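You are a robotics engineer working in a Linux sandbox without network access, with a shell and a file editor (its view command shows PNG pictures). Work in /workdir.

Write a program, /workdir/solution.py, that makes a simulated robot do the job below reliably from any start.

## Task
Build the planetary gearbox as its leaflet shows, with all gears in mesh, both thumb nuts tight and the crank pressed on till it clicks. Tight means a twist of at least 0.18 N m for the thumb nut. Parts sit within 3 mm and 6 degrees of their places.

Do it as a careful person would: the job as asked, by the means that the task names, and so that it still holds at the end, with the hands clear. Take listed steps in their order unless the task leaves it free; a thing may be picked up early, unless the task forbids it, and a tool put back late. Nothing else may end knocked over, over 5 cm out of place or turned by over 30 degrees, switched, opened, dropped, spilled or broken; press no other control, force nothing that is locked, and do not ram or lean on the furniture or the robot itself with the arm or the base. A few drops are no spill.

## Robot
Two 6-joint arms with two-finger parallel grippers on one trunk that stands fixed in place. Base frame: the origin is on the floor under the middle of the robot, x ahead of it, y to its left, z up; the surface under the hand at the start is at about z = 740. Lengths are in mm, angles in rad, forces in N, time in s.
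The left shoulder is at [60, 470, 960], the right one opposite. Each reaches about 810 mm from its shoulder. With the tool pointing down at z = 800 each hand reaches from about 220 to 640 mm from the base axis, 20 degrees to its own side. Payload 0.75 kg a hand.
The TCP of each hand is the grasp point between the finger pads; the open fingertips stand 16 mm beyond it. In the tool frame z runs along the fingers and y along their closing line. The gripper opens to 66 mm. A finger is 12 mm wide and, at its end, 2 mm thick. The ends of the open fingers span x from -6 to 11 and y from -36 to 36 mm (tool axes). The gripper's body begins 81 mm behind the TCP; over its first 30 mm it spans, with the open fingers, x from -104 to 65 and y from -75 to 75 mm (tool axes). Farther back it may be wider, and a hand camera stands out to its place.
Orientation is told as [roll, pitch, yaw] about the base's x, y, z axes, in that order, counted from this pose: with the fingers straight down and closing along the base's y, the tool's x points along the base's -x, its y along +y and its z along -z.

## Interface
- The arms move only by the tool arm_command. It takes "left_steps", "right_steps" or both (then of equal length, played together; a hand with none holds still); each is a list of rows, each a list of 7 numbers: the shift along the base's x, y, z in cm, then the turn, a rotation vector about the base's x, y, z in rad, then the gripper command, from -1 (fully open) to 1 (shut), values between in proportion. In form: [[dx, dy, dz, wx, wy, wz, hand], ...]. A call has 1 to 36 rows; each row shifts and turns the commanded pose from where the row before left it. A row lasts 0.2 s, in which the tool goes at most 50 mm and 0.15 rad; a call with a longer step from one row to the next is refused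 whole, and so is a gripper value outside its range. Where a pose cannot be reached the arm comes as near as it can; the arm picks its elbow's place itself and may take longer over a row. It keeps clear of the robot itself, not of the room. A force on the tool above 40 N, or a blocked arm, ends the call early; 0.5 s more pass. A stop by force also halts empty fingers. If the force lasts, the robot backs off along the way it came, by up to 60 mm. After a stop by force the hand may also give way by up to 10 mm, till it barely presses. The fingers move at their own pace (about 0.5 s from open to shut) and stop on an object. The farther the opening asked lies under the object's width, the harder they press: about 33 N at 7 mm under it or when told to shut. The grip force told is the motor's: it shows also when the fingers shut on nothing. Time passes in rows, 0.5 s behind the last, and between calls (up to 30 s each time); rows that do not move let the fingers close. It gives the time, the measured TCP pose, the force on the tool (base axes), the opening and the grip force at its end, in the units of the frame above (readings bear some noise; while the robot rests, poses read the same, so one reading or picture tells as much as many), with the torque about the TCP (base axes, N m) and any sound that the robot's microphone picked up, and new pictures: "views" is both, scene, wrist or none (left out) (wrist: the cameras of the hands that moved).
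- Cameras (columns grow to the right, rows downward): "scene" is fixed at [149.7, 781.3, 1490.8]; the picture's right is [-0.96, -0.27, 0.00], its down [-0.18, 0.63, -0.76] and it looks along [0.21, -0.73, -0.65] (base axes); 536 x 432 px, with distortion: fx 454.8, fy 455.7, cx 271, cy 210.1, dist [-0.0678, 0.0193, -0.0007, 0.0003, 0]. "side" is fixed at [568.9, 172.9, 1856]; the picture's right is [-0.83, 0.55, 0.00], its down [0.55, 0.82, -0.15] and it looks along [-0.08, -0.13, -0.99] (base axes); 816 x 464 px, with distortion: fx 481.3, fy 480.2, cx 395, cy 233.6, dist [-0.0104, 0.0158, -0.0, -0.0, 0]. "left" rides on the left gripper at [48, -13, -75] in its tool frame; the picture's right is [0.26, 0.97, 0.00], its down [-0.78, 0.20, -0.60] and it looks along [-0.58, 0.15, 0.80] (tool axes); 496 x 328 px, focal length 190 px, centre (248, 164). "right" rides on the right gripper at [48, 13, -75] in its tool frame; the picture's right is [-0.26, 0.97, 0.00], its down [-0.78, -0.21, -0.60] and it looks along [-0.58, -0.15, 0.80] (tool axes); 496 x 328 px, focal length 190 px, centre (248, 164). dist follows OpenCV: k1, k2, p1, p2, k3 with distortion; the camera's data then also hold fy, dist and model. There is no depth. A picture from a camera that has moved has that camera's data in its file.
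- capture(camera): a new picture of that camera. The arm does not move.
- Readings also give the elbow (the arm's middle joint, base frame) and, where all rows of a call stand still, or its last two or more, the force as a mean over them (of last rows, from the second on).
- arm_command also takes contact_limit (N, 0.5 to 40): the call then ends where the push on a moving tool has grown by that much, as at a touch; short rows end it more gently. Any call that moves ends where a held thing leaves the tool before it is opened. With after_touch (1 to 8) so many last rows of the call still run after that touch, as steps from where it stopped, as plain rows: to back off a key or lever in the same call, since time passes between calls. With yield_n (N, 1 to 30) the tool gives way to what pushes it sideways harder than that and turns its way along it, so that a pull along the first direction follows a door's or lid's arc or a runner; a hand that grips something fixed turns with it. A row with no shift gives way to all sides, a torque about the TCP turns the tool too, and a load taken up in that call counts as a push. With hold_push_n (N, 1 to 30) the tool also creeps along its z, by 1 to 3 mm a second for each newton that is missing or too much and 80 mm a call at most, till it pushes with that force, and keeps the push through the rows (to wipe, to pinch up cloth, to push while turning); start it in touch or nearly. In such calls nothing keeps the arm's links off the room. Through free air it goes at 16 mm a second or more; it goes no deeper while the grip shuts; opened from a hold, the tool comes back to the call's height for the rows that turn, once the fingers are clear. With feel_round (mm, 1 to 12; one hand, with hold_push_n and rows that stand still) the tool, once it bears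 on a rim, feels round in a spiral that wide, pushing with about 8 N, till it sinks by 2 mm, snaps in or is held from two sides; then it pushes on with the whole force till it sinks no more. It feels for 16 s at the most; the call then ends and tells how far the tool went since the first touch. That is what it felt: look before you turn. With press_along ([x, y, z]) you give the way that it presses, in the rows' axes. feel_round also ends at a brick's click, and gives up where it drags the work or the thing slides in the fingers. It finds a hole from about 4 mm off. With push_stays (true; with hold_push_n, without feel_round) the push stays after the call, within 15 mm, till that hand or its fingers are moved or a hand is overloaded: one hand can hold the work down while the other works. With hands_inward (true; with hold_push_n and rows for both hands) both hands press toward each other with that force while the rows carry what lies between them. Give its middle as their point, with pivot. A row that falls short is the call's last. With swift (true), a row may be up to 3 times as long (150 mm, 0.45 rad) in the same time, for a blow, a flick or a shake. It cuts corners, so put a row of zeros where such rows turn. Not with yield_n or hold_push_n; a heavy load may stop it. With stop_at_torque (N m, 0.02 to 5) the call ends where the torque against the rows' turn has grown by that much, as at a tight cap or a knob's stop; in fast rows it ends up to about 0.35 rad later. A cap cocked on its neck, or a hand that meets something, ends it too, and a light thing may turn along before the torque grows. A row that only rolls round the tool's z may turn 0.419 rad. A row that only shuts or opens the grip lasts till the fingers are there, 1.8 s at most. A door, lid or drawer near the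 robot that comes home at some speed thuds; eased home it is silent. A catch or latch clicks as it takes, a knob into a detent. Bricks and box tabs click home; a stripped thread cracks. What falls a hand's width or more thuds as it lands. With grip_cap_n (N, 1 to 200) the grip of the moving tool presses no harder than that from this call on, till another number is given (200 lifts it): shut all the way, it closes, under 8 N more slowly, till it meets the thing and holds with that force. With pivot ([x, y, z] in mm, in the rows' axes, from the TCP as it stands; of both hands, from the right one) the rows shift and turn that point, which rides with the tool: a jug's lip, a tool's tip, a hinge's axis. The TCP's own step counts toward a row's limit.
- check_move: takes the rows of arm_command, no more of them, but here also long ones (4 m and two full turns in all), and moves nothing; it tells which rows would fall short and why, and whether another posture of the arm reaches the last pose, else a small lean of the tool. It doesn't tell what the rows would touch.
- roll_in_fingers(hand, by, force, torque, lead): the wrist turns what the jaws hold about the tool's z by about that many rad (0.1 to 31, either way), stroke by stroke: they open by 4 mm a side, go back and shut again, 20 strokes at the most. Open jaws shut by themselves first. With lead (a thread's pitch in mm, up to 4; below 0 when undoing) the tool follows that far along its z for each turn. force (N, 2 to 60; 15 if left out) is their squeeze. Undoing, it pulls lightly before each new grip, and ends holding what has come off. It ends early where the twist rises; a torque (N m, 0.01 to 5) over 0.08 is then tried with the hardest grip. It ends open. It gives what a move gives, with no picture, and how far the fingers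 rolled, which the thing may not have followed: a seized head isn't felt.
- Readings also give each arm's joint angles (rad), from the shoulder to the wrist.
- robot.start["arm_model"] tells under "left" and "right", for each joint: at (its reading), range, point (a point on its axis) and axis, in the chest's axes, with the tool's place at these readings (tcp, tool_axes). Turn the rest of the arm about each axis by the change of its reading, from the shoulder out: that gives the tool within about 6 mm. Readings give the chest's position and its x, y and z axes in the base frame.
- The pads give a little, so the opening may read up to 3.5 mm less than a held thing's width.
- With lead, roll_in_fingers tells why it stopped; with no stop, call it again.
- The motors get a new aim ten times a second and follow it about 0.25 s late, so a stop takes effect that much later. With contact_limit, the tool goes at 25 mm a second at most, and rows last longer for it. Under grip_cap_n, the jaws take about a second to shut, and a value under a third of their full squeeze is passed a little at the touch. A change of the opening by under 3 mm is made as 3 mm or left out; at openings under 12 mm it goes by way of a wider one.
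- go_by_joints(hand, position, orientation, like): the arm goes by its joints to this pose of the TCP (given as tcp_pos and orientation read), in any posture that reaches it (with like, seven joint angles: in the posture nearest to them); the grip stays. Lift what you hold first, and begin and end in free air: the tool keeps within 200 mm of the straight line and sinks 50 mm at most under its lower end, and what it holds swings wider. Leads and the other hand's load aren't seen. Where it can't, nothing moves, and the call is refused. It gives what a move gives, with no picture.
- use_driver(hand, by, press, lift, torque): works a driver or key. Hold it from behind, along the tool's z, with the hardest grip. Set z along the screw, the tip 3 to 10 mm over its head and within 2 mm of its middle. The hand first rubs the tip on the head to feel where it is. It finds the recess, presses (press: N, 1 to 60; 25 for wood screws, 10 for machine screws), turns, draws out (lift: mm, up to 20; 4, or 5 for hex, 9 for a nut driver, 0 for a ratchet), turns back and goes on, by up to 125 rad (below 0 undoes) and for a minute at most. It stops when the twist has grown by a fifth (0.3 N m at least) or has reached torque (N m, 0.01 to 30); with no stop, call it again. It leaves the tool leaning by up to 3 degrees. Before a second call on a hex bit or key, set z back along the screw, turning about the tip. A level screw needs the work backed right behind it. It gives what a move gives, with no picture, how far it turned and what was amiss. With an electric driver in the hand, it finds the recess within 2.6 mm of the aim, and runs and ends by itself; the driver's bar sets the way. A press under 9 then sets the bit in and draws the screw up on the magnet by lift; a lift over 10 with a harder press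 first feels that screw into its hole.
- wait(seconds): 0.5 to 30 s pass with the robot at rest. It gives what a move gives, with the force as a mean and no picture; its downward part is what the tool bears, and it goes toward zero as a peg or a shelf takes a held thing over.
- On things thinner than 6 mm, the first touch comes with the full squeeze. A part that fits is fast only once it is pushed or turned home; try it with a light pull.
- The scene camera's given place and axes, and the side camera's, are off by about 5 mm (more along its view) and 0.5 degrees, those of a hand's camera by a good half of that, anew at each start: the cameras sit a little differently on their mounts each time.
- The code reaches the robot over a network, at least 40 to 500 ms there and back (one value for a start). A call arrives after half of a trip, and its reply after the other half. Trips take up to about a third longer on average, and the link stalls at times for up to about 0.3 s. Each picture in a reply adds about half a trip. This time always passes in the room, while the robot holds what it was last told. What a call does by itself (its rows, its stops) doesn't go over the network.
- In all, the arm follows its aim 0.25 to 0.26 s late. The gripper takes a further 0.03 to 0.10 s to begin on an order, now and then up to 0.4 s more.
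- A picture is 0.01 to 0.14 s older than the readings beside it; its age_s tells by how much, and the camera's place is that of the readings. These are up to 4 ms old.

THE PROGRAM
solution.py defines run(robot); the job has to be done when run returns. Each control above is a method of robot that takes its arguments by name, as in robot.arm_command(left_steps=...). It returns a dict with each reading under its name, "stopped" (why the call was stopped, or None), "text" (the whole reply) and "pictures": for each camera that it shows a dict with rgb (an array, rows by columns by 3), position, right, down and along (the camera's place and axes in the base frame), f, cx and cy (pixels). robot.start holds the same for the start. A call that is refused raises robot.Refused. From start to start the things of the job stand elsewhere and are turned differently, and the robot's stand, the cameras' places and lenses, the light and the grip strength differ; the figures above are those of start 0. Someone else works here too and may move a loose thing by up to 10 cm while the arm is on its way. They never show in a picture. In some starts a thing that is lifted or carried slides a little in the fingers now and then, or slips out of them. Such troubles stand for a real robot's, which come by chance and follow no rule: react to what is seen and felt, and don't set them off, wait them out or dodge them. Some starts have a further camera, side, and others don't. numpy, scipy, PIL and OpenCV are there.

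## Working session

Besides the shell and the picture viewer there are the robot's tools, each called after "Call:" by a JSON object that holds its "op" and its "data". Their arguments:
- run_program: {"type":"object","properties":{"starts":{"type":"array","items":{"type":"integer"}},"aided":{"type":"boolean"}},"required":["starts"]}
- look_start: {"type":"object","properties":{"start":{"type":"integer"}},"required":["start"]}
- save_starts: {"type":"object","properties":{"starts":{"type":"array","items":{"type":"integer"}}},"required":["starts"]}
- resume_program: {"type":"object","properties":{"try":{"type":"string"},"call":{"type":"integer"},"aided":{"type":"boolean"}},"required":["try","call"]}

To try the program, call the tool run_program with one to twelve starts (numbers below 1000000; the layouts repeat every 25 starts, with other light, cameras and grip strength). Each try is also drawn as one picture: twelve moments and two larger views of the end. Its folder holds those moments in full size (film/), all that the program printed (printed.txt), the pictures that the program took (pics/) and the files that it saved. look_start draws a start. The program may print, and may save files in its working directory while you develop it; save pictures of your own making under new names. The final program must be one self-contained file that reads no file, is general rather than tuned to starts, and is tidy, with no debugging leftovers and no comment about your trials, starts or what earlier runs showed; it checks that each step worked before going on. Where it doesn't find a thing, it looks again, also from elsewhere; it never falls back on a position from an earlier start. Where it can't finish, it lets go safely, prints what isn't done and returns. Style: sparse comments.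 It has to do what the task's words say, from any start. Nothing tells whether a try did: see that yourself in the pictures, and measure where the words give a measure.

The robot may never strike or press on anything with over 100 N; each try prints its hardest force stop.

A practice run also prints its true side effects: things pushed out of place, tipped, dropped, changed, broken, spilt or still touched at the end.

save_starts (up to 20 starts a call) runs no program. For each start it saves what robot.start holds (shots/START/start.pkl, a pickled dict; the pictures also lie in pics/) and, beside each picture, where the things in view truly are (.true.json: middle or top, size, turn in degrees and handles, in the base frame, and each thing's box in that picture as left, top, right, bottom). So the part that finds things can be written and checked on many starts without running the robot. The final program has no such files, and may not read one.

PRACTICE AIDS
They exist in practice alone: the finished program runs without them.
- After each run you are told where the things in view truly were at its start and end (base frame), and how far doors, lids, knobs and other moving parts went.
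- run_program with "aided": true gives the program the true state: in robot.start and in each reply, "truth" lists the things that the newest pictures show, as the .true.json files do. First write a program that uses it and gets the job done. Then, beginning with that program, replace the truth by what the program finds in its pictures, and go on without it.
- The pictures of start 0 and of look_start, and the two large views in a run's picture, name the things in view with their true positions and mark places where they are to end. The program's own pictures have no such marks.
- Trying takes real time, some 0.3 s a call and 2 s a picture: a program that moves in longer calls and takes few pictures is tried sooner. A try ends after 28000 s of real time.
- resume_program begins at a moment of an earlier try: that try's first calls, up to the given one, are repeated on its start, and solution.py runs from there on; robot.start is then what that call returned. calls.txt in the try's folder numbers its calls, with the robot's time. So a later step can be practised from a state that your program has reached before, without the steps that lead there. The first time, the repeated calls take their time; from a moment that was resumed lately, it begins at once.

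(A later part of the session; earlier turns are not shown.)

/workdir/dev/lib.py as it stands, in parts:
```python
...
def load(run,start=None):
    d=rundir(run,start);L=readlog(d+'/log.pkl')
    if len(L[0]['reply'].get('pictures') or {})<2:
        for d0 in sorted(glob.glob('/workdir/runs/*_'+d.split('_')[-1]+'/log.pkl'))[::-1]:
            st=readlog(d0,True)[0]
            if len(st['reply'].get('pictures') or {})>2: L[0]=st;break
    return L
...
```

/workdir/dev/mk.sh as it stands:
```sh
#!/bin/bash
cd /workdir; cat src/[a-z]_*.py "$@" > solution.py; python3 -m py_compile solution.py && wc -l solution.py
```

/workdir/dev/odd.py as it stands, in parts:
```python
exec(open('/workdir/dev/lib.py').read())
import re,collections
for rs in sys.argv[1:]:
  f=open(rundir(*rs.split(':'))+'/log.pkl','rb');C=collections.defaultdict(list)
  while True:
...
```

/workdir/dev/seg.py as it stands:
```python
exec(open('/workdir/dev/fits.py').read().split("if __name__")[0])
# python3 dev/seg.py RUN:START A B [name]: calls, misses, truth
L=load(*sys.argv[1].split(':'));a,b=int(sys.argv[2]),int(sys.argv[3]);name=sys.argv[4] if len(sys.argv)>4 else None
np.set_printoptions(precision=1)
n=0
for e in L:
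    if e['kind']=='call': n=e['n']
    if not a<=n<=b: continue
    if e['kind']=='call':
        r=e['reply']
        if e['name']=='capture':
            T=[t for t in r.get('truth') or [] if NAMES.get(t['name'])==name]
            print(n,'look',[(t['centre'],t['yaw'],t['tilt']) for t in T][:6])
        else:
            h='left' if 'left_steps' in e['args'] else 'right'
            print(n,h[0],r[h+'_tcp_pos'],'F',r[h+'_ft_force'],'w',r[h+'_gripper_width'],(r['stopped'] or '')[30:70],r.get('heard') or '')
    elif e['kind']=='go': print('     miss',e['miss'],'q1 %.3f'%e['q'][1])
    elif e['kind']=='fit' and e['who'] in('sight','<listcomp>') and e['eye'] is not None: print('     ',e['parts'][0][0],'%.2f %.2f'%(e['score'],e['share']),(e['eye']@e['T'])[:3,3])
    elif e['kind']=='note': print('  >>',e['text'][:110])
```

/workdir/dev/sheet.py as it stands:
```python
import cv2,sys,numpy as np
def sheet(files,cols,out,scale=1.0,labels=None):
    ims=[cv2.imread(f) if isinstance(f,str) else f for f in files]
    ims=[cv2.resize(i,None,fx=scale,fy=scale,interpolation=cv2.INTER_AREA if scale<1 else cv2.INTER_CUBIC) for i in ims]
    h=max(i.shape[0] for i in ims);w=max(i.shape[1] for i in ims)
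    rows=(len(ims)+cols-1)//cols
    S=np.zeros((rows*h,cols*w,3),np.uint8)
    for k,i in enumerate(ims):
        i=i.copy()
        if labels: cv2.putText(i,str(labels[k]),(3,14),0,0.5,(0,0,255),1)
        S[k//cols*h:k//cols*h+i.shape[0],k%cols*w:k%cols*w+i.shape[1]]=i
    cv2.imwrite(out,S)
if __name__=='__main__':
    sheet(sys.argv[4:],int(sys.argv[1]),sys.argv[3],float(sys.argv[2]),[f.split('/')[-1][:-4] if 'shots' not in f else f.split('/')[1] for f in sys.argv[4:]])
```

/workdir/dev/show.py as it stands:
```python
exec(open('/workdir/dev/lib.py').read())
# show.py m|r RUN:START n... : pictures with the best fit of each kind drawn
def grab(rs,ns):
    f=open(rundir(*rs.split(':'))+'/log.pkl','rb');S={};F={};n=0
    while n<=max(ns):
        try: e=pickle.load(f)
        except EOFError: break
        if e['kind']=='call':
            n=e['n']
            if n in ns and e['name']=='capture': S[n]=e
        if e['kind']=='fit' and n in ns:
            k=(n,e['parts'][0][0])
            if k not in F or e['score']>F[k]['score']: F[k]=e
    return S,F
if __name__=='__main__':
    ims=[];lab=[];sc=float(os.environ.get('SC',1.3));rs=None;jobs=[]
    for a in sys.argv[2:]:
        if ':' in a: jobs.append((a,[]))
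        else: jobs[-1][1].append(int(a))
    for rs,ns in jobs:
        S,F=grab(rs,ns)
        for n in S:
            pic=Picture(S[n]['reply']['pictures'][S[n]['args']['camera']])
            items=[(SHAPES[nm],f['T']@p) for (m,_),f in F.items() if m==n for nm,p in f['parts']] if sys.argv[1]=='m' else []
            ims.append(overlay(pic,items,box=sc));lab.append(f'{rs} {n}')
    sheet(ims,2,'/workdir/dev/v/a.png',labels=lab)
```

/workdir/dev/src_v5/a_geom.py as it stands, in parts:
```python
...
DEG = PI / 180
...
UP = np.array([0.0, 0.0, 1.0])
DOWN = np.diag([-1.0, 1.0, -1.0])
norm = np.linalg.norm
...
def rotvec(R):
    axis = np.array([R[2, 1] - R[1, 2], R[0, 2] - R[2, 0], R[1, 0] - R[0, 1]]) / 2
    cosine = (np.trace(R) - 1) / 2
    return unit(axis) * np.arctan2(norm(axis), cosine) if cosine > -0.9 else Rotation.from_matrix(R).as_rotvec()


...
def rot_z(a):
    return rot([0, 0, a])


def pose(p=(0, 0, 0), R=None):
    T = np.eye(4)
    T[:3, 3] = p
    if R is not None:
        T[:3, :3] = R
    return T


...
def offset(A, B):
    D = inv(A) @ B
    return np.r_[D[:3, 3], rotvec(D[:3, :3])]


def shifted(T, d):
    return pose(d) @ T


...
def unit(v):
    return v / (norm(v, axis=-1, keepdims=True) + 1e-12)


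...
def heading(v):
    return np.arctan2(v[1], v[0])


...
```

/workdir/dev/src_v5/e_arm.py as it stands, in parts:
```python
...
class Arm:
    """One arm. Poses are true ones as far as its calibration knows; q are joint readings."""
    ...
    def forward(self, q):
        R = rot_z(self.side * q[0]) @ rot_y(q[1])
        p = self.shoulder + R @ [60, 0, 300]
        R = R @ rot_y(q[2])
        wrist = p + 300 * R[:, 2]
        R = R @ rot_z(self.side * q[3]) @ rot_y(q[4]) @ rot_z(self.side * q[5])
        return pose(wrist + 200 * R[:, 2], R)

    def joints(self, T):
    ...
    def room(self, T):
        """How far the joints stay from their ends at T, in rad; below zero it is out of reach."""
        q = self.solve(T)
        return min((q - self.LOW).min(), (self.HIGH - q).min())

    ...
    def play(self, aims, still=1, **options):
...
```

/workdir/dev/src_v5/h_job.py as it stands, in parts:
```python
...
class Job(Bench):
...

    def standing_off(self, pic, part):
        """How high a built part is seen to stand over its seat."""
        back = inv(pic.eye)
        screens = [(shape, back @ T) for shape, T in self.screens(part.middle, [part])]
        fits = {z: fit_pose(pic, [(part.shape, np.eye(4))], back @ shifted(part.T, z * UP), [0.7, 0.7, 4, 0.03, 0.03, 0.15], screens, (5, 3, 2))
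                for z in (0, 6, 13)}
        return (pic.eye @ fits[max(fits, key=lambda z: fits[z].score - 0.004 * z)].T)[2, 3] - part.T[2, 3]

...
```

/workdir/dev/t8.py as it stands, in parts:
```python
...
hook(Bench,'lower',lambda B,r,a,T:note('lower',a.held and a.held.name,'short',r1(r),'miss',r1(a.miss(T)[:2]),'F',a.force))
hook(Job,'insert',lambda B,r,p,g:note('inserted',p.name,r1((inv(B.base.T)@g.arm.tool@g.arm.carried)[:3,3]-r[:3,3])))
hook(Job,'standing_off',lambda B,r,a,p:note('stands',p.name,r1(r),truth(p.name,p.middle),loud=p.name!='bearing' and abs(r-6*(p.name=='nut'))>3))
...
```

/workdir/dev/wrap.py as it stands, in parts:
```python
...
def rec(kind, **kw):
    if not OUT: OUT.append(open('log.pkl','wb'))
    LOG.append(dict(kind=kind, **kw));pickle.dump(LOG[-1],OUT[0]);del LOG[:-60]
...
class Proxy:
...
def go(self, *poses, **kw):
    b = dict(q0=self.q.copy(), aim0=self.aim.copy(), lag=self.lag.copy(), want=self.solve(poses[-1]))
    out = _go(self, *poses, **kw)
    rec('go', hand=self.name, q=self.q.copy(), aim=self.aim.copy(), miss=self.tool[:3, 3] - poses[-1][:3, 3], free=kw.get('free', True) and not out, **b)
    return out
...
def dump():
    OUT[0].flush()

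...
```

View /workdir/dev/v/a.png

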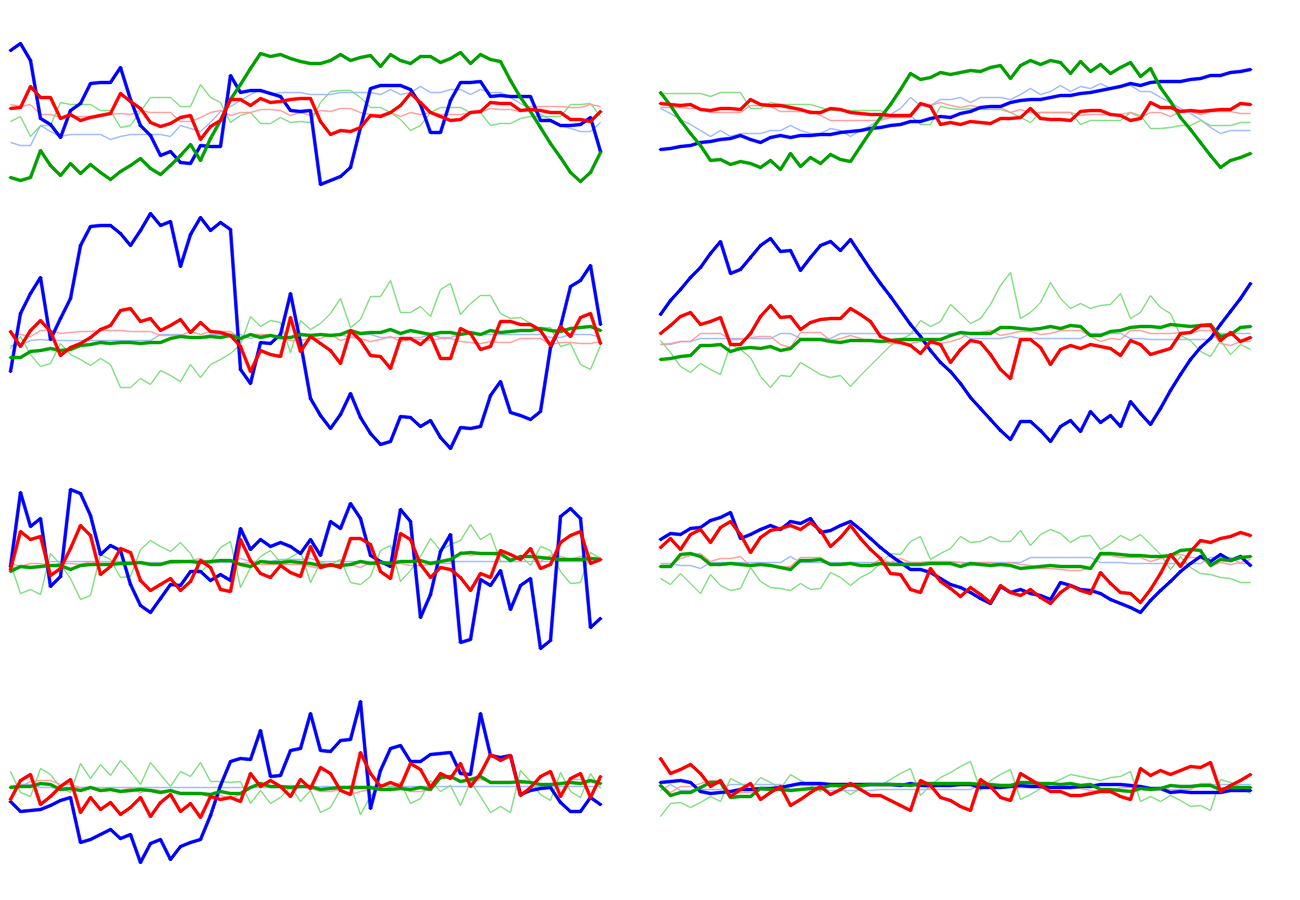

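```bash
cd /workdir && cat > dev/t9.py <<'E'
def run(robot):
    robot=PROXY[0]=Proxy(robot);rec('start',reply=robot.start)
    other=Arm(robot,'left');other.go(pose([300,450,940],DOWN))
    arm=Arm(robot,'right');out=[];rng=np.random.default_rng(0)
    for P in ([346,47,850],[352,0,850]):
      arm.go(pose(P,rot_z(1.4)@DOWN));A=arm.forward(arm.aim);rad=unit((np.array(P)-arm.shoulder)*[1,1,0])
      for mode,(n,still,jit) in enumerate(((1,1,0),(1,1,1.5),(3,1,1.5),(8,1,1.5),(3,4,1.5))):
        for k in range(12):
            B=shifted(A,rad*rng.uniform(-jit,jit))
            arm.play([arm.joints(shifted(B,25*UP))])
            arm.play([arm.joints(shifted(B,8*UP))])
            arm.play([arm.joints(shifted(B,(8-8*(i+1)/n)*UP)) for i in range(n)],still=still)
            Z=rot_z(-heading(rad));out.append((mode,np.r_[Z@(arm.reading-B)[:3,3],1e3*Z@rotvec(arm.reading[:3,:3]@B[:3,:3].T)],1e3*(np.array(arm.reply['right_joint angles'])[[0,1,3,4,5,6]]-arm.aim)))
    pickle.dump(out,open('out.pkl','wb'));dump()
E
dev/mk.sh dev/wrap.py dev/t9.py
```

```text
1824 solution.py
```

Call:
{"op": "run_program", "data": {"starts": [11]}}

```text
start 11: the program ran to its end; ended at 480 s after 363 calls; force stops 0; side effects: none; picture: runs/038_start11/film.png
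truly, at the start (base frame, mm): gearbox base middle [554.0, 56.0, 786.0], turned 32.0 degrees; thrust bearing middle [430.0, -152.0, 744.0], turned -105.0 degrees; pulley carrier middle [568.0, -250.0, 755.0], turned 147.0 degrees; geared carrier middle [304.0, -303.0, 756.0], turned -87.0 degrees; ring gear middle [540.0, 322.0, 750.0], turned 71.0 degrees; ring gear middle [365.0, 288.0, 750.0], turned 72.0 degrees; planet gear middle [310.0, -94.0, 747.0], turned 106.0 degrees; planet gear middle [413.0, -386.0, 747.0], turned 69.0 degrees; planet gear middle [586.0, -141.0, 747.0], turned -120.0 degrees; planet gear middle [439.0, -81.0, 747.0], turned 100.0 degrees; planet gear middle [546.0, -337.0, 747.0], turned 11.0 degrees; planet gear middle [381.0, -231.0, 747.0], turned 23.0 degrees; sun gear middle [340.0, -158.0, 758.0], turned 89.0 degrees; bridge bar middle [339.0, 114.0, 744.0], turned -44.0 degrees; thumb nut middle [522.0, 175.0, 747.0], turned -81.0 degrees; thumb nut middle [378.0, 414.0, 747.0], turned -114.0 degrees
truly, at the end (base frame, mm): gearbox base middle [554.0, 56.0, 786.0], turned 32.0 degrees; thrust bearing middle [430.0, -152.0, 744.0], turned -105.0 degrees; pulley carrier middle [568.0, -250.0, 755.0], turned 147.0 degrees; geared carrier middle [304.0, -303.0, 756.0], turned -87.0 degrees; ring gear middle [540.0, 322.0, 750.0], turned 71.0 degrees; ring gear middle [365.0, 288.0, 750.0], turned 72.0 degrees; planet gear middle [310.0, -94.0, 747.0], turned 106.0 degrees; planet gear middle [413.0, -386.0, 747.0], turned 69.0 degrees; planet gear middle [586.0, -141.0, 747.0], turned -120.0 degrees; planet gear middle [439.0, -81.0, 747.0], turned 100.0 degrees; planet gear middle [546.0, -337.0, 747.0], turned 11.0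 degrees; planet gear middle [381.0, -231.0, 747.0], turned 23.0 degrees; sun gear middle [340.0, -158.0, 758.0], turned 89.0 degrees; bridge bar middle [339.0, 114.0, 744.0], turned -44.0 degrees; thumb nut middle [522.0, 175.0, 747.0], turned -81.0 degrees; thumb nut middle [378.0, 414.0, 747.0], turned -114.0 degrees
```

```bash
cd /workdir && python3 - <<'E'
import pickle,numpy as np
np.set_printoptions(precision=1,suppress=True,linewidth=200)
o=pickle.load(open('runs/038_start11/out.pkl','rb'))
for b in range(10):
    X=np.array([r[1] for r in o[12*b:12*b+12]]);J=np.array([r[2] for r in o[12*b:12*b+12]])
    print(b,'rad',X[:,0],'sd',X.std(0),'Jsd',J.std(0),'Jm',J.mean(0))
E
```

```text
0 rad [-4.8 -4.5 -3.8 -5.  -4.1 -4.5 -2.4 -4.5 -5.5 -4.5 -4.3 -5.6] sd [0.8 0.8 2.2 0.8 4.  1.9] Jsd [1.4 4.8 9.9 0.  5.7 0.9] Jm [ -2.5  55.  -20.9  -4.   12.8   3.5]
1 rad [-4.1 -4.3 -3.7 -4.7 -5.  -4.9 -5.  -4.7 -5.4 -5.1 -4.3 -4.5] sd [0.5 0.2 2.1 0.7 3.3 1. ] Jsd [1.  4.4 6.9 0.9 3.6 0. ] Jm [  0.2  51.4 -15.3  -2.7  10.6   2. ]
2 rad [-4.5 -4.8 -4.  -4.7 -5.  -4.4 -4.1 -5.  -5.3 -4.7 -4.7 -4.3] sd [0.4 0.2 1.3 0.7 1.8 0.8] Jsd [0.  2.4 4.8 0.  3.2 0. ] Jm [  1.   54.6 -16.4  -2.    9.2  -0. ]
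3 rad [-4.8 -4.3 -4.8 -4.5 -3.4 -5.3 -4.1 -4.5 -4.  -4.5 -4.9 -3.4] sd [0.6 0.1 2.3 0.6 4.  0.3] Jsd [0.  4.  3.4 0.  2.4 0. ] Jm [  1.   50.  -13.2  -2.    7.1  -0. ]
4 rad [-3.7 -5.  -4.6 -4.4 -4.4 -5.1 -4.3 -5.5 -3.1 -2.9 -4.7 -5.1] sd [0.8 0.1 3.2 0.5 4.9 0.3] Jsd [0.  4.  5.6 0.  4.1 0. ] Jm [  1.   50.7 -11.8  -2.    5.6  -0. ]
5 rad [-1.9 -2.  -2.7 -1.1 -1.  -1.5 -1.1 -1.3 -1.6 -2.1 -2.4 -1.6] sd [0.5 0.8 1.  0.7 1.5 0.3] Jsd [1.8 0.8 3.2 0.  2.1 1.1] Jm [ 5.1 21.1  2.3 -3.5 -5.7  2.1]
6 rad [-1.3 -1.3 -1.9 -2.2 -2.5 -1.6 -2.2 -1.9 -2.3 -1.9 -1.4 -1.7] sd [0.4 0.1 1.5 0.8 2.1 0.3] Jsd [0.  2.3 2.1 0.  1.4 0.9] Jm [ 2.8 20.7  3.4 -3.5 -6.3  0. ]
7 rad [-1.5 -1.6 -1.5 -1.7 -2.2 -0.5 -1.1 -1.3 -2.6 -0.8 -1.2 -1.4] sd [0.5 0.1 1.9 0.6 3.1 0.4] Jsd [0.  2.7 2.5 0.  1.6 0. ] Jm [ 2.8 21.4  1.5 -3.5 -6.2 -0.6]
8 rad [-1.6 -1.7 -1.6 -1.8 -1.9 -1.6 -1.  -1.5 -1.7 -1.5 -1.8 -1.4] sd [0.2 0.1 1.7 0.5 2.6 0. ] Jsd [0.5 3.  1.7 0.  1.6 0. ] Jm [ 2.1 24.   1.9 -3.5 -7.4 -0.6]
9 rad [-1.8 -1.  -1.2 -1.1 -1.3 -1.6 -0.6 -2.5 -1.4 -2.7 -1.2 -1.8] sd [0.6 0.1 2.3 0.7 3.9 0.1] Jsd [0.  3.5 2.8 0.  1.6 0. ] Jm [ 1.8 25.1  2.5 -3.5 -8.9 -0.6]
```

```bash
cd /workdir && for s in 10 12; do grep -n -B2 -A3 "left the tool" runs/035_start$s/notes.txt | cut -c1-200; done; grep -h -B1 "wasn't gripped\|isn't where it was" runs/035_start{12,13,14,22}/notes.txt runs/032_start{8,9}/notes.txt | cut -c1-120
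```

```text
11-[89] put [ 282.5 -164.1  752. ]
12-[100] pick ring left lean 0 at [384.4 129.5 740.7] w 10.9 cost 3.1
13:[101] STOP stopped in row 5 (left hand): the held thing left the tool; the commanded pose is now the measured one
14:[101] TROUBLE the left arm was stopped on its way: stopped in row 5 (left hand): the held thing left the tool; the commanded pose is now the measured one
15-[142] search 17 []
16-[152] pick ring left lean 0 at [382.6 131.6 740.4] w 10.9 cost 3.1
17-[154] slid ring [-2.7 -0.4  1.9] [ 1.1 -1.1 -3.6]
--
66-[495] STEP 9 the ring
67-[505] pick ring left lean 0 at [570.6 129.4 740.3] w 10.9 cost 3.6
68:[506] STOP stopped in row 9 (left hand): the held thing left the tool; the commanded pose is now the measured one
69:[506] TROUBLE the left arm was stopped on its way: stopped in row 9 (left hand): the held thing left the tool; the commanded pose is now the measured one
70-[549] search 17 []
71-[561] pick ring left lean 0 at [491.7 127.6 740.4] w 10.9 cost 3.2
72-[587] lower ring short -0.4 miss [-0.6  1.2] F [ 0.5 -1.8  5.2]
52-[499] STEP 8 the red
53-[511] pick red left lean 0 at [369.3 362.6 739.3] w 52.6 cost 1.6
54:[512] STOP stopped in row 10 (left hand): the held thing left the tool; the commanded pose is now the measured one
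55:[512] TROUBLE the left arm was stopped on its way: stopped in row 10 (left hand): the held thing left the tool; the commanded pose is now the measured one
56-[555] search 17 []
57-[569] pick red left lean 0 at [366.4 364.3 739.8] w 53.3 cost 1.6
58-[589] lower red short -0.6 miss [-0.7 -0. ] F [-1.1  0.8  5.2]
--
61-[593] STEP 9 the ring
62-[600] pick ring left lean 0 at [443.8 247.  740.4] w 10.8 cost 3.0
63:[601] STOP stopped in row 8 (left hand): the held thing left the tool; the commanded pose is now the measured one
64:[601] TROUBLE the left arm was stopped on its way: stopped in row 8 (left hand): the held thing left the tool; the commanded pose is now the measured one
65-[686] search 17 []
66-[696] pick ring left lean 0 at [382.4 197.3 746.5] w 10.8 cost 3.0
67-[698] slid ring [-1.9  0.1 -6.1] [3.1 2.4 1.7]
[178] STEP 3 the green
[201] TROUBLE the green wasn't gripped
[245] search 17 []
[266] TROUBLE the green wasn't gripped
--
[906] STEP 14 the bridge
[924] TROUBLE the bridge wasn't gripped
--
[192] STEP 4 the ring
[213] TROUBLE the ring wasn't gripped
--
[341] search 17 []
[344] TROUBLE the ring isn't where it was
[479] search 16 ['bridge']
[526] TROUBLE the ring wasn't gripped
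[529] TROUBLE the base isn't where it was
[529] TROUBLE the base isn't where it was
--
[213] STEP 5 the planet
[216] TROUBLE the planet isn't where it was
--
[115] STEP 2 the bearing
[117] TROUBLE the bearing isn't where it was
--
[49] STEP 1 placing the base
[51] TROUBLE the red isn't where it was
--
[523] STEP 13 the sun
[525] TROUBLE the sun isn't where it was
```

```bash
cd /workdir && python3 dev/seg.py 35:12 179 201 green | cut -c1-150 | grep -v "^     miss" | tail -32; python3 dev/seg.py 35:12 915 924 bridge | cut -c1-150| grep -v "^     miss"; python3 dev/seg.py 35:12 600 601 ring | cut -c1-150;python3 dev/seg.py 35:12 687 698 ring | cut -c1-190 | grep -v "^     miss"; python3 dev/seg.py 35:10 100 101 | cut -c1-150; python3 dev/seg.py 35:10 505 506 | cut -c1-150;python3 dev/seg.py 35:12 511 512 | cut -c1-150
```

```text
179 r [573.5, -192.4, 815.1] F [0.4, 0.7, 3.1] w 65.9  
180 look [([585.0, -187.0, 755.0], -34.0, 0)]
      green 0.55 1.00 [ 579.6 -179.7  740.4]
      green 0.55 1.00 [ 579.6 -179.8  740.3]
181 r [570.6, -189.4, 784.4] F [-2.2, -1.1, 1.5] w 65.9  
182 r [572.5, -191.4, 785.4] F [8.1, 5.2, -1.1] w 65.9  
183 look [([585.0, -187.0, 755.0], -34.0, 0)]
      green 0.55 1.00 [ 579.8 -179.9  739.7]
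      green 0.55 1.00 [ 579.8 -179.9  739.7]
184 r [571.4, -189.4, 768.0] F [0.8, 0.1, 1.8] w 65.9  
185 r [572.2, -191.7, 765.3] F [4.6, 1.6, -0.5] w 65.9  
186 r [572.3, -191.4, 770.2] F [-2.8, -1.1, -2.0] w 65.9  
187 r [572.5, -191.3, 768.6] F [9.3, 5.3, -1.6] w 65.9  
188 r [570.8, -191.4, 766.6] F [11.3, 6.0, -1.8] w 65.9  
189 r [573.3, -191.2, 769.9] F [12.1, 6.0, -3.4] w 65.9  
190 look [([584.0, -187.0, 755.0], -34.0, 0)]
      green 0.56 0.95 [ 578.3 -180.7  740.1]
      green 0.56 0.95 [ 578.3 -180.7  740.1]
191 r [569.2, -192.9, 766.3] F [11.1, 5.7, -2.6] w 65.9  
192 r [568.1, -192.8, 766.5] F [-0.1, 0.3, -3.0] w 65.9  
193 r [571.9, -191.3, 771.1] F [4.7, 1.9, -1.8] w 65.9  
194 r [570.2, -192.5, 766.8] F [10.8, 6.6, -3.8] w 65.9  
195 r [570.2, -193.1, 768.3] F [3.8, 1.7, 1.0] w 65.9  
196 r [568.9, -193.7, 767.4] F [-3.2, -2.2, 1.2] w 65.9  
197 look [([581.0, -188.0, 755.0], -34.0, 0)]
      green 0.53 0.96 [ 575.9 -181.8  740. ]
      green 0.54 0.96 [ 575.9 -181.8  739.9]
198 r [569.0, -193.5, 767.4] F [-6.0, -2.1, 1.7] w 59.8  
199 r [568.5, -194.1, 767.8] F [-5.1, -3.0, 0.1] w 59.8  
200 r [568.9, -193.6, 767.8] F [0.5, 0.0, 0.1] w 65.9  
201 r [566.5, -194.7, 809.7] F [0.3, 0.7, -3.2] w 65.9  
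  >> [201] TROUBLE the green wasn't gripped
915 l [266.5, 263.6, 755.7] F [-4.8, 4.2, 13.7] w 49.0  
916 l [266.7, 263.6, 755.6] F [-6.5, 5.0, 14.7] w 49.0  
917 l [266.8, 263.6, 755.7] F [-6.7, 3.7, 10.5] w 49.0  
918 l [266.9, 263.6, 755.8] F [-6.5, 2.6, 5.5] w 49.0  
919 l [269.5, 261.2, 755.7] F [-3.1, 2.9, 6.0] w 49.3  
920 look [([353.0, 192.0, 744.0], -73.0, 0)]
      bridge 0.41 0.77 [265.3 273.6 737.5]
      bridge 0.38 0.77 [265.4 273.5 737.7]
921 l [271.4, 261.1, 755.0] F [-2.1, 1.1, 1.9] w 0.0  
922 l [272.6, 260.5, 755.1] F [0.8, 0.4, 0.7] w 0.0  
923 l [261.8, 260.4, 754.2] F [-9.8, 0.4, 10.1] w 47.9  
924 l [263.6, 261.2, 799.8] F [0.1, -0.4, -2.9] w 49.7  
  >> [924] TROUBLE the bridge wasn't gripped
600 l [415.0, 202.2, 764.8] F [-1.8, 1.3, 4.0] w 10.8  
  >> [600] pick ring left lean 0 at [443.8 247.  740.4] w 10.8 cost 3.0
601 l [412.9, 199.5, 871.9] F [-0.5, 0.9, 0.2] w 0.0 the held thing left the tool; the comman 
  >> [601] STOP stopped in row 8 (left hand): the held thing left the tool; the commanded pose is now the measured 
     miss [ 21.5 157.7 -11.5] q1 0.410
  >> [601] TROUBLE the left arm was stopped on its way: stopped in row 8 (left hand): the held thing left the tool;
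687 r [296.9, -448.5, 935.6] F [1.5, 0.7, -1.1] w 65.9  
688 l [348.0, 160.4, 805.8] F [-1.2, 1.4, 1.0] w 65.9  
689 look [([371.0, 3.0, 781.0], -159.0, 0), ([388.0, 196.0, 756.0], -10.0, 6)]
      ring 0.37 0.84 [383.7 198.8 742.2]
      ring 0.68 0.84 [382.  196.9 747.2]
690 l [347.0, 157.2, 787.0] F [0.5, 0.7, 1.8] w 25.9  
691 look [([371.0, 3.0, 781.0], -159.0, 0), ([388.0, 196.0, 756.0], -10.0, 6)]
      ring 0.57 0.71 [382.3 196.7 746.4]
      ring 0.57 0.71 [382.3 196.7 746.4]
692 l [346.9, 155.2, 770.7] F [1.1, -1.6, 2.0] w 25.9  
693 l [347.6, 157.6, 770.7] F [2.1, -3.4, -1.8] w 25.9  
694 l [347.5, 156.6, 771.9] F [1.1, -2.6, -3.7] w 25.9  
695 look [([371.0, 3.0, 781.0], -159.0, 0), ([388.0, 196.0, 756.0], -10.0, 6)]
      ring 0.55 0.70 [382.4 197.3 746.5]
      ring 0.55 0.70 [382.4 197.3 746.5]
696 l [348.0, 155.8, 772.1] F [1.7, -1.6, 0.6] w 10.8  
  >> [696] pick ring left lean 0 at [382.4 197.3 746.5] w 10.8 cost 3.0
697 l [383.5, 41.3, 886.6] F [-4.8, 5.5, -0.3] w 10.8  
698 look [([371.0, 3.0, 781.0], -159.0, 0), ([367.0, 4.0, 874.0], -160.0, 2)]
  >> [698] slid ring [-1.9  0.1 -6.1] [3.1 2.4 1.7]
100 l [337.9, 112.0, 765.8] F [0.9, -0.9, 0.7] w 10.9  
  >> [100] pick ring left lean 0 at [384.4 129.5 740.7] w 10.9 cost 3.1
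101 l [339.1, 113.2, 803.2] F [0.5, -0.2, 0.0] w 0.0 the held thing left the tool; the comman 
  >> [101] STOP stopped in row 5 (left hand): the held thing left the tool; the commanded pose is now the measured 
     miss [-47.3 -50.2  13. ] q1 0.547
  >> [101] TROUBLE the left arm was stopped on its way: stopped in row 5 (left hand): the held thing left the tool;
505 l [524.5, 118.8, 764.5] F [0.4, -0.1, 3.4] w 10.9  
  >> [505] pick ring left lean 0 at [570.6 129.4 740.3] w 10.9 cost 3.6
506 l [476.7, 95.4, 871.9] F [-2.5, 2.2, -0.5] w 0.0 the held thing left the tool; the comman 
  >> [506] STOP stopped in row 9 (left hand): the held thing left the tool; the commanded pose is now the measured 
     miss [167.   81.7 -10.3] q1 0.813
  >> [506] TROUBLE the left arm was stopped on its way: stopped in row 9 (left hand): the held thing left the tool;
511 l [377.7, 366.7, 771.1] F [2.4, -1.2, 1.0] w 52.6  
  >> [511] pick red left lean 0 at [369.3 362.6 739.3] w 52.6 cost 1.6
512 l [376.2, 300.0, 880.2] F [0.7, 0.0, 0.4] w 0.0  the held thing left the tool; the comma 
  >> [512] STOP stopped in row 10 (left hand): the held thing left the tool; the commanded pose is now the measured
     miss [ -5.5 292.1  15.5] q1 0.156
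  >> [512] TROUBLE the left arm was stopped on its way: stopped in row 10 (left hand): the held thing left the tool
```

```bash
cd /workdir && python3 dev/seg.py 35:12 258 266 green | cut -c1-150 | grep -v "^     miss"; grep "pick green\|put\|STEP [1-4]" runs/035_start12/notes.txt; python3 dev/seg.py 35:13 193 213 ring | cut -c1-150 | grep -v "^     miss" | tail -22; python3 dev/show.py m 35:12 180 197 35:13 194 209
```

```text
258 r [562.9, -196.2, 766.4] F [11.2, 5.6, -2.7] w 65.9  
259 r [563.3, -196.3, 769.4] F [7.2, 3.9, -3.7] w 65.9  
260 r [563.0, -197.1, 769.0] F [-7.0, -3.6, 1.9] w 65.9  
261 r [563.1, -196.9, 767.5] F [1.2, 0.5, 0.0] w 65.9  
262 look [([575.0, -192.0, 755.0], -34.0, 0)]
      green 0.55 0.97 [ 570.4 -184.2  739.8]
      green 0.55 0.97 [ 570.4 -184.2  739.8]
263 r [562.8, -196.4, 767.0] F [0.9, -1.3, 1.9] w 59.8  
264 r [562.2, -197.0, 767.4] F [1.0, -0.2, -0.9] w 59.8  
265 r [562.5, -196.5, 767.4] F [5.9, 2.6, 0.3] w 65.9  
266 r [562.2, -197.0, 810.3] F [3.6, 1.6, -2.7] w 65.9  
  >> [266] TROUBLE the green wasn't gripped
[49] STEP 1 placing the base
[67] put [350.  192.5 740. ]
[87] put [ 365.  -137.5  740. ]
[104] put [365.  357.5 740. ]
[129] STEP 2 the bearing
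[178] STEP 3 the green
[323] pick green right lean 0 at [ 566.3 -186.3  739.7] w 52.2 cost 2.2
[353] STEP 4 the ring
[723] STEP 10 the planet
[759] STEP 11 the planet
[802] STEP 12 the planet
[823] put [ 485.  -167.5  740. ]
[867] STEP 13 the sun
[906] STEP 14 the bridge
[1018] STEP 15 the nut
[1050] STEP 16 tightening a nut
[1195] STEP 17 the nut
[1225] STEP 18 tightening a nut
[1368] STEP 19 the crank
[1387] put [ 455.  -302.5  743.7]
[1420] STEP 20 pressing the crank on
197 l [376.5, 238.4, 820.9] F [-1.9, 0.5, 1.7] w 25.9  
198 l [373.2, 240.2, 804.9] F [0.5, -0.3, 2.0] w 25.9  
199 l [373.0, 240.1, 796.2] F [-2.6, 2.2, 2.2] w 25.9  
200 l [373.8, 239.4, 792.1] F [-4.3, 2.1, 2.7] w 25.9  
201 l [376.0, 238.2, 789.7] F [-4.1, 1.0, 2.0] w 25.9  
202 look [([533.0, 231.0, 750.0], -115.0, 0), ([356.0, 192.0, 750.0], -10.0, 0)]
      ring 0.67 0.47 [357.3 190.6 740.1]
      ring 0.67 0.47 [357.4 190.6 740.1]
203 l [378.6, 237.0, 774.0] F [-0.4, -0.4, 1.9] w 25.9  
204 l [374.6, 240.2, 784.6] F [-0.1, -0.2, -2.7] w 25.9  
205 l [375.2, 239.1, 795.6] F [3.0, -2.7, -3.2] w 25.9  
206 l [377.2, 237.4, 791.8] F [1.6, -0.6, 1.1] w 25.9  
207 l [378.0, 236.3, 784.2] F [-1.7, 1.4, 1.0] w 25.9  
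208 l [378.2, 237.5, 778.4] F [-2.2, 0.9, 1.4] w 25.9  
209 look [([533.0, 231.0, 750.0], -115.0, 0), ([356.0, 192.0, 750.0], -10.0, 0)]
      ring 0.72 0.43 [357.6 190.8 740.1]
      ring 0.72 0.43 [357.6 190.8 740.1]
210 l [377.8, 238.5, 777.6] F [-3.1, 1.6, 0.8] w 0.0  
211 l [376.0, 239.9, 783.7] F [0.9, -1.6, -3.7] w 0.0  
212 l [377.3, 239.1, 784.8] F [1.9, -2.1, -2.6] w 25.1  
213 l [385.4, 231.8, 845.1] F [0.4, -1.2, -2.9] w 25.1  
  >> [213] TROUBLE the ring wasn't gripped
```

View /workdir/dev/v/a.png

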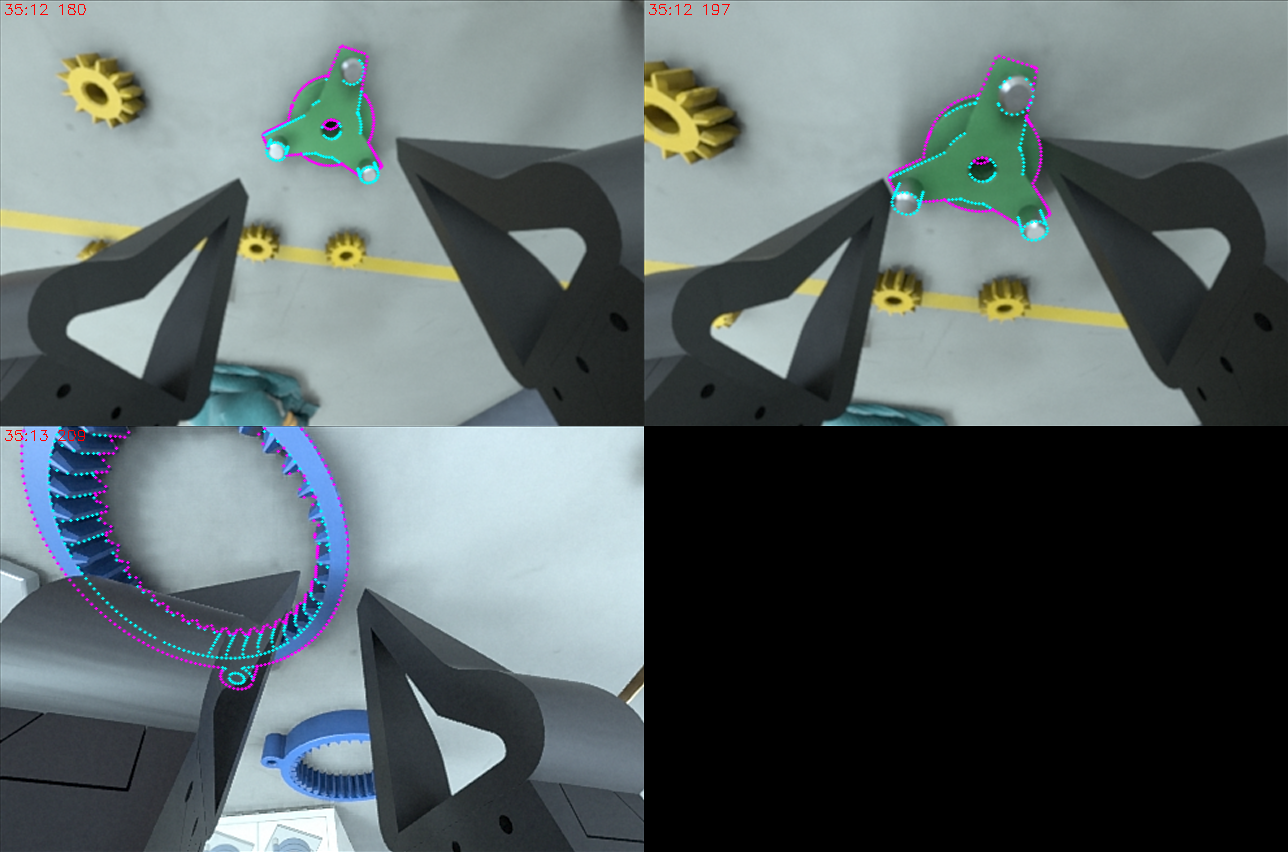

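```bash
cd /workdir && cat dev/odd.py; cat > dev/short.py <<'E'
exec(open('/workdir/dev/lib.py').read())
for d in sys.argv[1:]:
    f=open(d+'/log.pkl','rb');out=[];last=''
    while True:
        try: e=pickle.load(f)
        except (EOFError,pickle.UnpicklingError): break
        if e['kind']=='note': last=e['text'][:30]
        if e['kind']=='call':
            for k,v in e['reply'].items():
                if 'out of reach' in k: out.append(f"{e['n']}/{len(e['args'].get('left_steps') or e['args'].get('right_steps'))} {v[v.index('(')+1:-1][:100]} <{last}>")
    print(d,len(out));print('\n'.join('   '+o for o in out[:5]))
E
python3 dev/short.py runs/032_* runs/035_*
```

```text
exec(open('/workdir/dev/lib.py').read())
import re,collections
for rs in sys.argv[1:]:
  f=open(rundir(*rs.split(':'))+'/log.pkl','rb');C=collections.defaultdict(list)
  while True:
    try: e=pickle.load(f)
    except EOFError: break
    if e['kind']=='call' and e['name']=='arm_command':
        for l in e['reply']['text'].split('\n'):
            if not re.match(r'left_|right_|chest|t:|truth',l): C[re.sub(r'-?[\d.]+','#',l)[:150]].append(e['n'])
  print(rs,{k:(len(v),v[:6]) for k,v in C.items() if re.search('short|reach|clear|near|limit',k)})
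runs/032_start4 0

runs/032_start5 0

runs/032_start6 0

runs/032_start7 0

runs/032_start8 0

runs/032_start9 0

runs/035_start10 0

runs/035_start11 0

runs/035_start12 0

runs/035_start13 117
   58/18 row 14: the arm would meet the robot's body; short by 18.0 mm and 0.0 rad <[57] pick bridge left lean 0 a>
   216/19 row 1: the arm is stretched; short by 30.0 mm and 0.017 rad <[213] TROUBLE the ring wasn't >
   218/27 row 1: the arm is stretched; short by 44.0 mm and 0.0 rad <[213] TROUBLE the ring wasn't >
   220/27 row 1: the arm is stretched; short by 44.0 mm and 0.035 rad <[213] TROUBLE the ring wasn't >
   222/26 row 1: the arm is stretched; short by 46.0 mm and 0.0 rad <[213] TROUBLE the ring wasn't >
runs/035_start14 0

runs/035_start22 0

runs/035_start24 361
   1143/7 row 1: joint 2 at its end (1 is at the shoulder); short by 6.0 mm and 0.017 rad <[1141] slid planet [0.1 0.2 0.>
   1144/6 row 1: joint 2 at its end (1 is at the shoulder); short by 39.0 mm and 0.07 rad <[1141] slid planet [0.1 0.2 0.>
   1145/6 row 1: joint 2 at its end (1 is at the shoulder); short by 20.0 mm and 0.035 rad <[1141] slid planet [0.1 0.2 0.>
   1146/6 row 1: joint 2 at its end (1 is at the shoulder); short by 30.0 mm and 0.052 rad <[1141] slid planet [0.1 0.2 0.>
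   1147/6 row 1: joint 2 at its end (1 is at the shoulder); short by 37.0 mm and 0.07 rad <[1141] slid planet [0.1 0.2 0.>
runs/035_start6 0
```

```bash
cd /workdir && cat > dev/so.py <<'E'
exec(open('/workdir/dev/lib.py').read())
import collections
np.set_printoptions(precision=1)
R=collections.defaultdict(list)
for d in sys.argv[1:]:
    f=open(d+'/log.pkl','rb');F=[];ins=None
    while True:
        try: e=pickle.load(f)
        except (EOFError,pickle.UnpicklingError): break
        if e['kind']=='call': F=[]
        if e['kind']=='fit' and e['who'] in('standing_off','<dictcomp>') and e['spread'][2]==4: F.append(e)
        if e['kind']=='note' and 'inserted' in e['text']: ins=norm(np.fromstring(e['text'].split('[')[-1][:-1],sep=' ')[:2])
        if e['kind']=='note' and 'stands' in e['text'] and F:
            b=max(F,key=lambda e:e['score']);o=offset(F[0]['T0'],b['T'])
            R[b['parts'][0][0]].append((b['score'],norm(o[:2]),o[2],norm(o[3:5])/DEG,ins,d.split('/')[-1].replace('_start',':')+'@'+str(b['n'])))
for k,v in R.items():
    X=np.array([x[:5] for x in v]);print(k,len(v))
    for j,nm in enumerate(('score','xy','z','tilt','ins')):
        o=np.argsort(X[:,j]);o=o if j==0 else o[::-1]
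        print('   ',nm,'med %.2f'%np.median(X[:,j]),[f'{X[i,j]:.2f} {v[i][5]}' for i in o[:4]])
E
python3 dev/so.py runs/032_* runs/035_*
```

```text
bearing 13
    score med 0.77 ['0.66 035:12@178', '0.67 035:11@174', '0.71 032:8@210', '0.75 035:24@200']
    xy med 0.90 ['1.58 035:12@178', '1.36 032:9@130', '1.13 035:13@140', '1.00 035:14@144']
    z med 5.82 ['7.81 035:11@174', '6.62 035:22@251', '6.33 032:4@147', '6.05 035:13@140']
    tilt med 1.47 ['2.10 035:11@174', '2.02 035:13@140', '2.01 035:10@229', '1.98 032:4@147']
    ins med 1.10 ['2.94 035:14@144', '2.11 032:9@130', '2.09 035:12@178', '1.42 032:4@147']
green 13
    score med 0.56 ['0.44 035:12@353', '0.48 032:4@202', '0.52 035:14@176', '0.52 035:22@282']
    xy med 0.47 ['0.70 035:14@176', '0.68 035:24@288', '0.60 035:11@201', '0.56 035:22@282']
    z med -0.45 ['0.50 032:7@171', '0.41 035:13@192', '0.25 032:9@169', '0.20 032:8@265']
    tilt med 0.46 ['0.97 032:7@171', '0.93 032:9@169', '0.75 032:5@186', '0.72 035:11@201']
    ins med 0.82 ['1.70 035:11@201', '1.50 035:24@288', '1.42 035:12@353', '1.40 032:9@169']
ring 22
    score med 0.67 ['0.45 032:5@431', '0.47 032:4@444', '0.55 035:12@723', '0.55 032:8@520']
    xy med 0.14 ['0.34 032:8@520', '0.32 032:4@444', '0.31 032:7@417', '0.27 035:14@461']
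    z med 0.34 ['0.58 032:7@206', '0.55 032:8@520', '0.49 032:4@444', '0.47 035:14@461']
    tilt med 0.45 ['1.01 032:4@444', '0.78 032:9@387', '0.77 032:8@520', '0.77 035:14@461']
    ins med 0.87 ['4.88 035:24@331', '1.70 035:10@591', '1.40 032:9@387', '1.30 035:6@468']
planet 65
    score med 0.61 ['0.20 035:24@1009', '0.26 035:24@1119', '0.27 035:24@1090', '0.48 035:12@867']
    xy med 0.64 ['2.47 035:24@1119', '1.51 035:24@1090', '1.48 035:24@398', '1.48 032:4@289']
    z med -0.78 ['21.16 035:24@1119', '7.14 035:24@1090', '1.79 035:6@603', '1.05 035:6@545']
    tilt med 0.71 ['3.37 035:24@1119', '1.84 035:14@586', '1.71 035:24@1009', '1.64 035:12@499']
    ins med 1.14 ['4.82 032:5@295', '4.77 035:6@603', '4.27 035:24@1009', '3.47 032:8@654']
red 10
    score med 0.51 ['0.47 035:6@424', '0.48 035:22@472', '0.48 032:7@358', '0.49 035:14@420']
    xy med 0.86 ['1.41 032:8@455', '1.22 035:22@472', '1.03 032:9@358', '1.01 032:5@389']
    z med -0.52 ['0.04 032:9@358', '-0.10 035:14@420', '-0.12 035:12@593', '-0.33 032:4@410']
    tilt med 1.26 ['2.03 032:7@358', '1.73 032:4@410', '1.64 035:10@495', '1.34 035:14@420']
    ins med 0.96 ['1.86 035:6@424', '1.34 032:9@358', '1.34 032:4@410', '1.28 032:8@455']
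sun 10
    score med 0.71 ['0.66 035:12@906', '0.67 032:9@600', '0.70 032:5@628', '0.71 035:14@623']
    xy med 0.63 ['1.20 032:7@579', '0.98 035:14@623', '0.87 035:12@906', '0.80 032:4@642']
    z med -2.03 ['-0.02 035:12@906', '-0.42 032:9@600', '-1.37 032:4@642', '-1.68 035:10@818']
    tilt med 1.64 ['2.54 032:9@600', '2.30 035:14@623', '1.98 032:5@628', '1.79 032:8@685']
    ins med 1.06 ['3.64 035:12@906', '2.11 032:9@600', '1.22 032:4@642', '1.14 035:6@631']
bridge 10
    score med 0.78 ['0.39 032:7@611', '0.63 032:8@739', '0.69 032:4@673', '0.74 032:9@630']
    xy med 0.18 ['0.60 032:9@630', '0.38 032:8@739', '0.36 035:12@1018', '0.23 035:6@671']
    z med 0.07 ['0.52 035:12@1018', '0.30 035:10@851', '0.23 035:6@671', '0.19 032:8@739']
    tilt med 0.24 ['0.87 035:12@1018', '0.74 032:8@739', '0.45 032:7@611', '0.30 032:5@665']
    ins med 0.64 ['1.26 032:7@611', '1.17 035:12@1018', '0.80 032:8@739', '0.76 032:5@665']
nut 19
    score med 0.60 ['0.28 035:6@739', '0.45 032:8@922', '0.47 032:4@958', '0.52 032:9@858']
    xy med 0.54 ['1.29 035:6@739', '1.05 032:4@958', '0.83 032:9@858', '0.82 035:10@1052']
    z med 4.80 ['7.36 032:7@823', '6.10 035:22@832', '5.65 035:12@1225', '5.60 035:22@1017']
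    tilt med 1.01 ['1.63 035:6@739', '1.56 035:22@832', '1.48 032:8@768', '1.47 035:12@1050']
    ins med 1.04 ['29.21 035:6@739', '1.57 032:9@671', '1.53 032:4@958', '1.51 035:10@883']
crank 9
    score med 0.73 ['0.68 032:8@1104', '0.68 032:9@1076', '0.71 032:4@1150', '0.71 035:14@1105']
    xy med 0.65 ['1.45 032:7@1024', '1.11 032:9@1076', '0.95 035:10@1239', '0.81 035:22@1227']
    z med 0.54 ['1.52 035:12@1420', '1.07 035:22@1227', '0.69 032:8@1104', '0.64 032:9@1076']
    tilt med 0.69 ['1.32 035:14@1105', '1.04 032:4@1150', '0.94 035:12@1420', '0.75 032:8@1104']
    ins med 0.94 ['2.12 032:5@1104', '1.98 035:12@1420', '1.81 032:7@1024', '1.70 032:9@1076']
```

```bash
cd /workdir && grep -h "tighten " runs/035_start{10,12,14,22}/notes.txt | tr '\n' ' '; echo; python3 dev/tw2.py 35:10 35:12 2>&1 | cut -c1-260 | tail -40
```

```text
[1011] tighten 0.33 drag 0.06 [1184] tighten 0.3 drag 0.06 [1191] tighten 0.3 drag 0.08 [1364] tighten 0.31 drag 0.08 [869] tighten 0.31 drag 0.07 [1029] tighten 0.31 drag 0.06 [961] tighten 0.19 drag 0.06 [978] tighten 0.3 drag 0.06 [1172] tighten 0.3 drag 0.08 
35:10 
  STOP@1.18:-21(118,-126) 9(119,-126) 11 20 17(118,-126) 21(116,-126) 23(115,-126) 22(113,-126) 26(112,-126) 30(110,-126) 26(108,-126) 24(107,-126) 32(105,-126) 32(104,-126) 36(102,-126) 30(101,-126) 32(99,-126) 36(98,-126) 40(96,-126) 43(95,-126) =0.33/
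35:10 
  STOP@-2.38:-23(74,-132) 26(73,-132) 21(72,-132) 31(70,-132) 37(68,-132) 34(67,-132) 35(65,-132) 37(64,-132) 35(62,-132) 32(60,-132) 40(59,-132) =0.3/
35:12 
  STOP@1.90:-20(-203,24) 16(-204,24) 20(155,24) 22(153,24) 18(152,24) 20(150,24) 24(149,24) 25(148,24) 25(146,24) 35(145,24) 26(143,24) 34(142,24) 27(141,24) 29(139,24) 34(138,24) 33(137,24) 42(136,24) 41(134,24) =0.3/
35:12 
  STOP@1.03:-24(-149,29) 20 26(-150,29) 18(-152,29) 23(-153,29) 23(-155,29) 25(-156,29) 24(-158,29) 22(-160,29) 28(-162,29) 30(-163,29) 25(-165,29) 26(-167,29) 27(-168,29) 26(-169,29) 30(-171,29) 36(-173,29) 30(-174,29) 26(-176,29) 34(-177,29) 31(-179,29) 37(-
```

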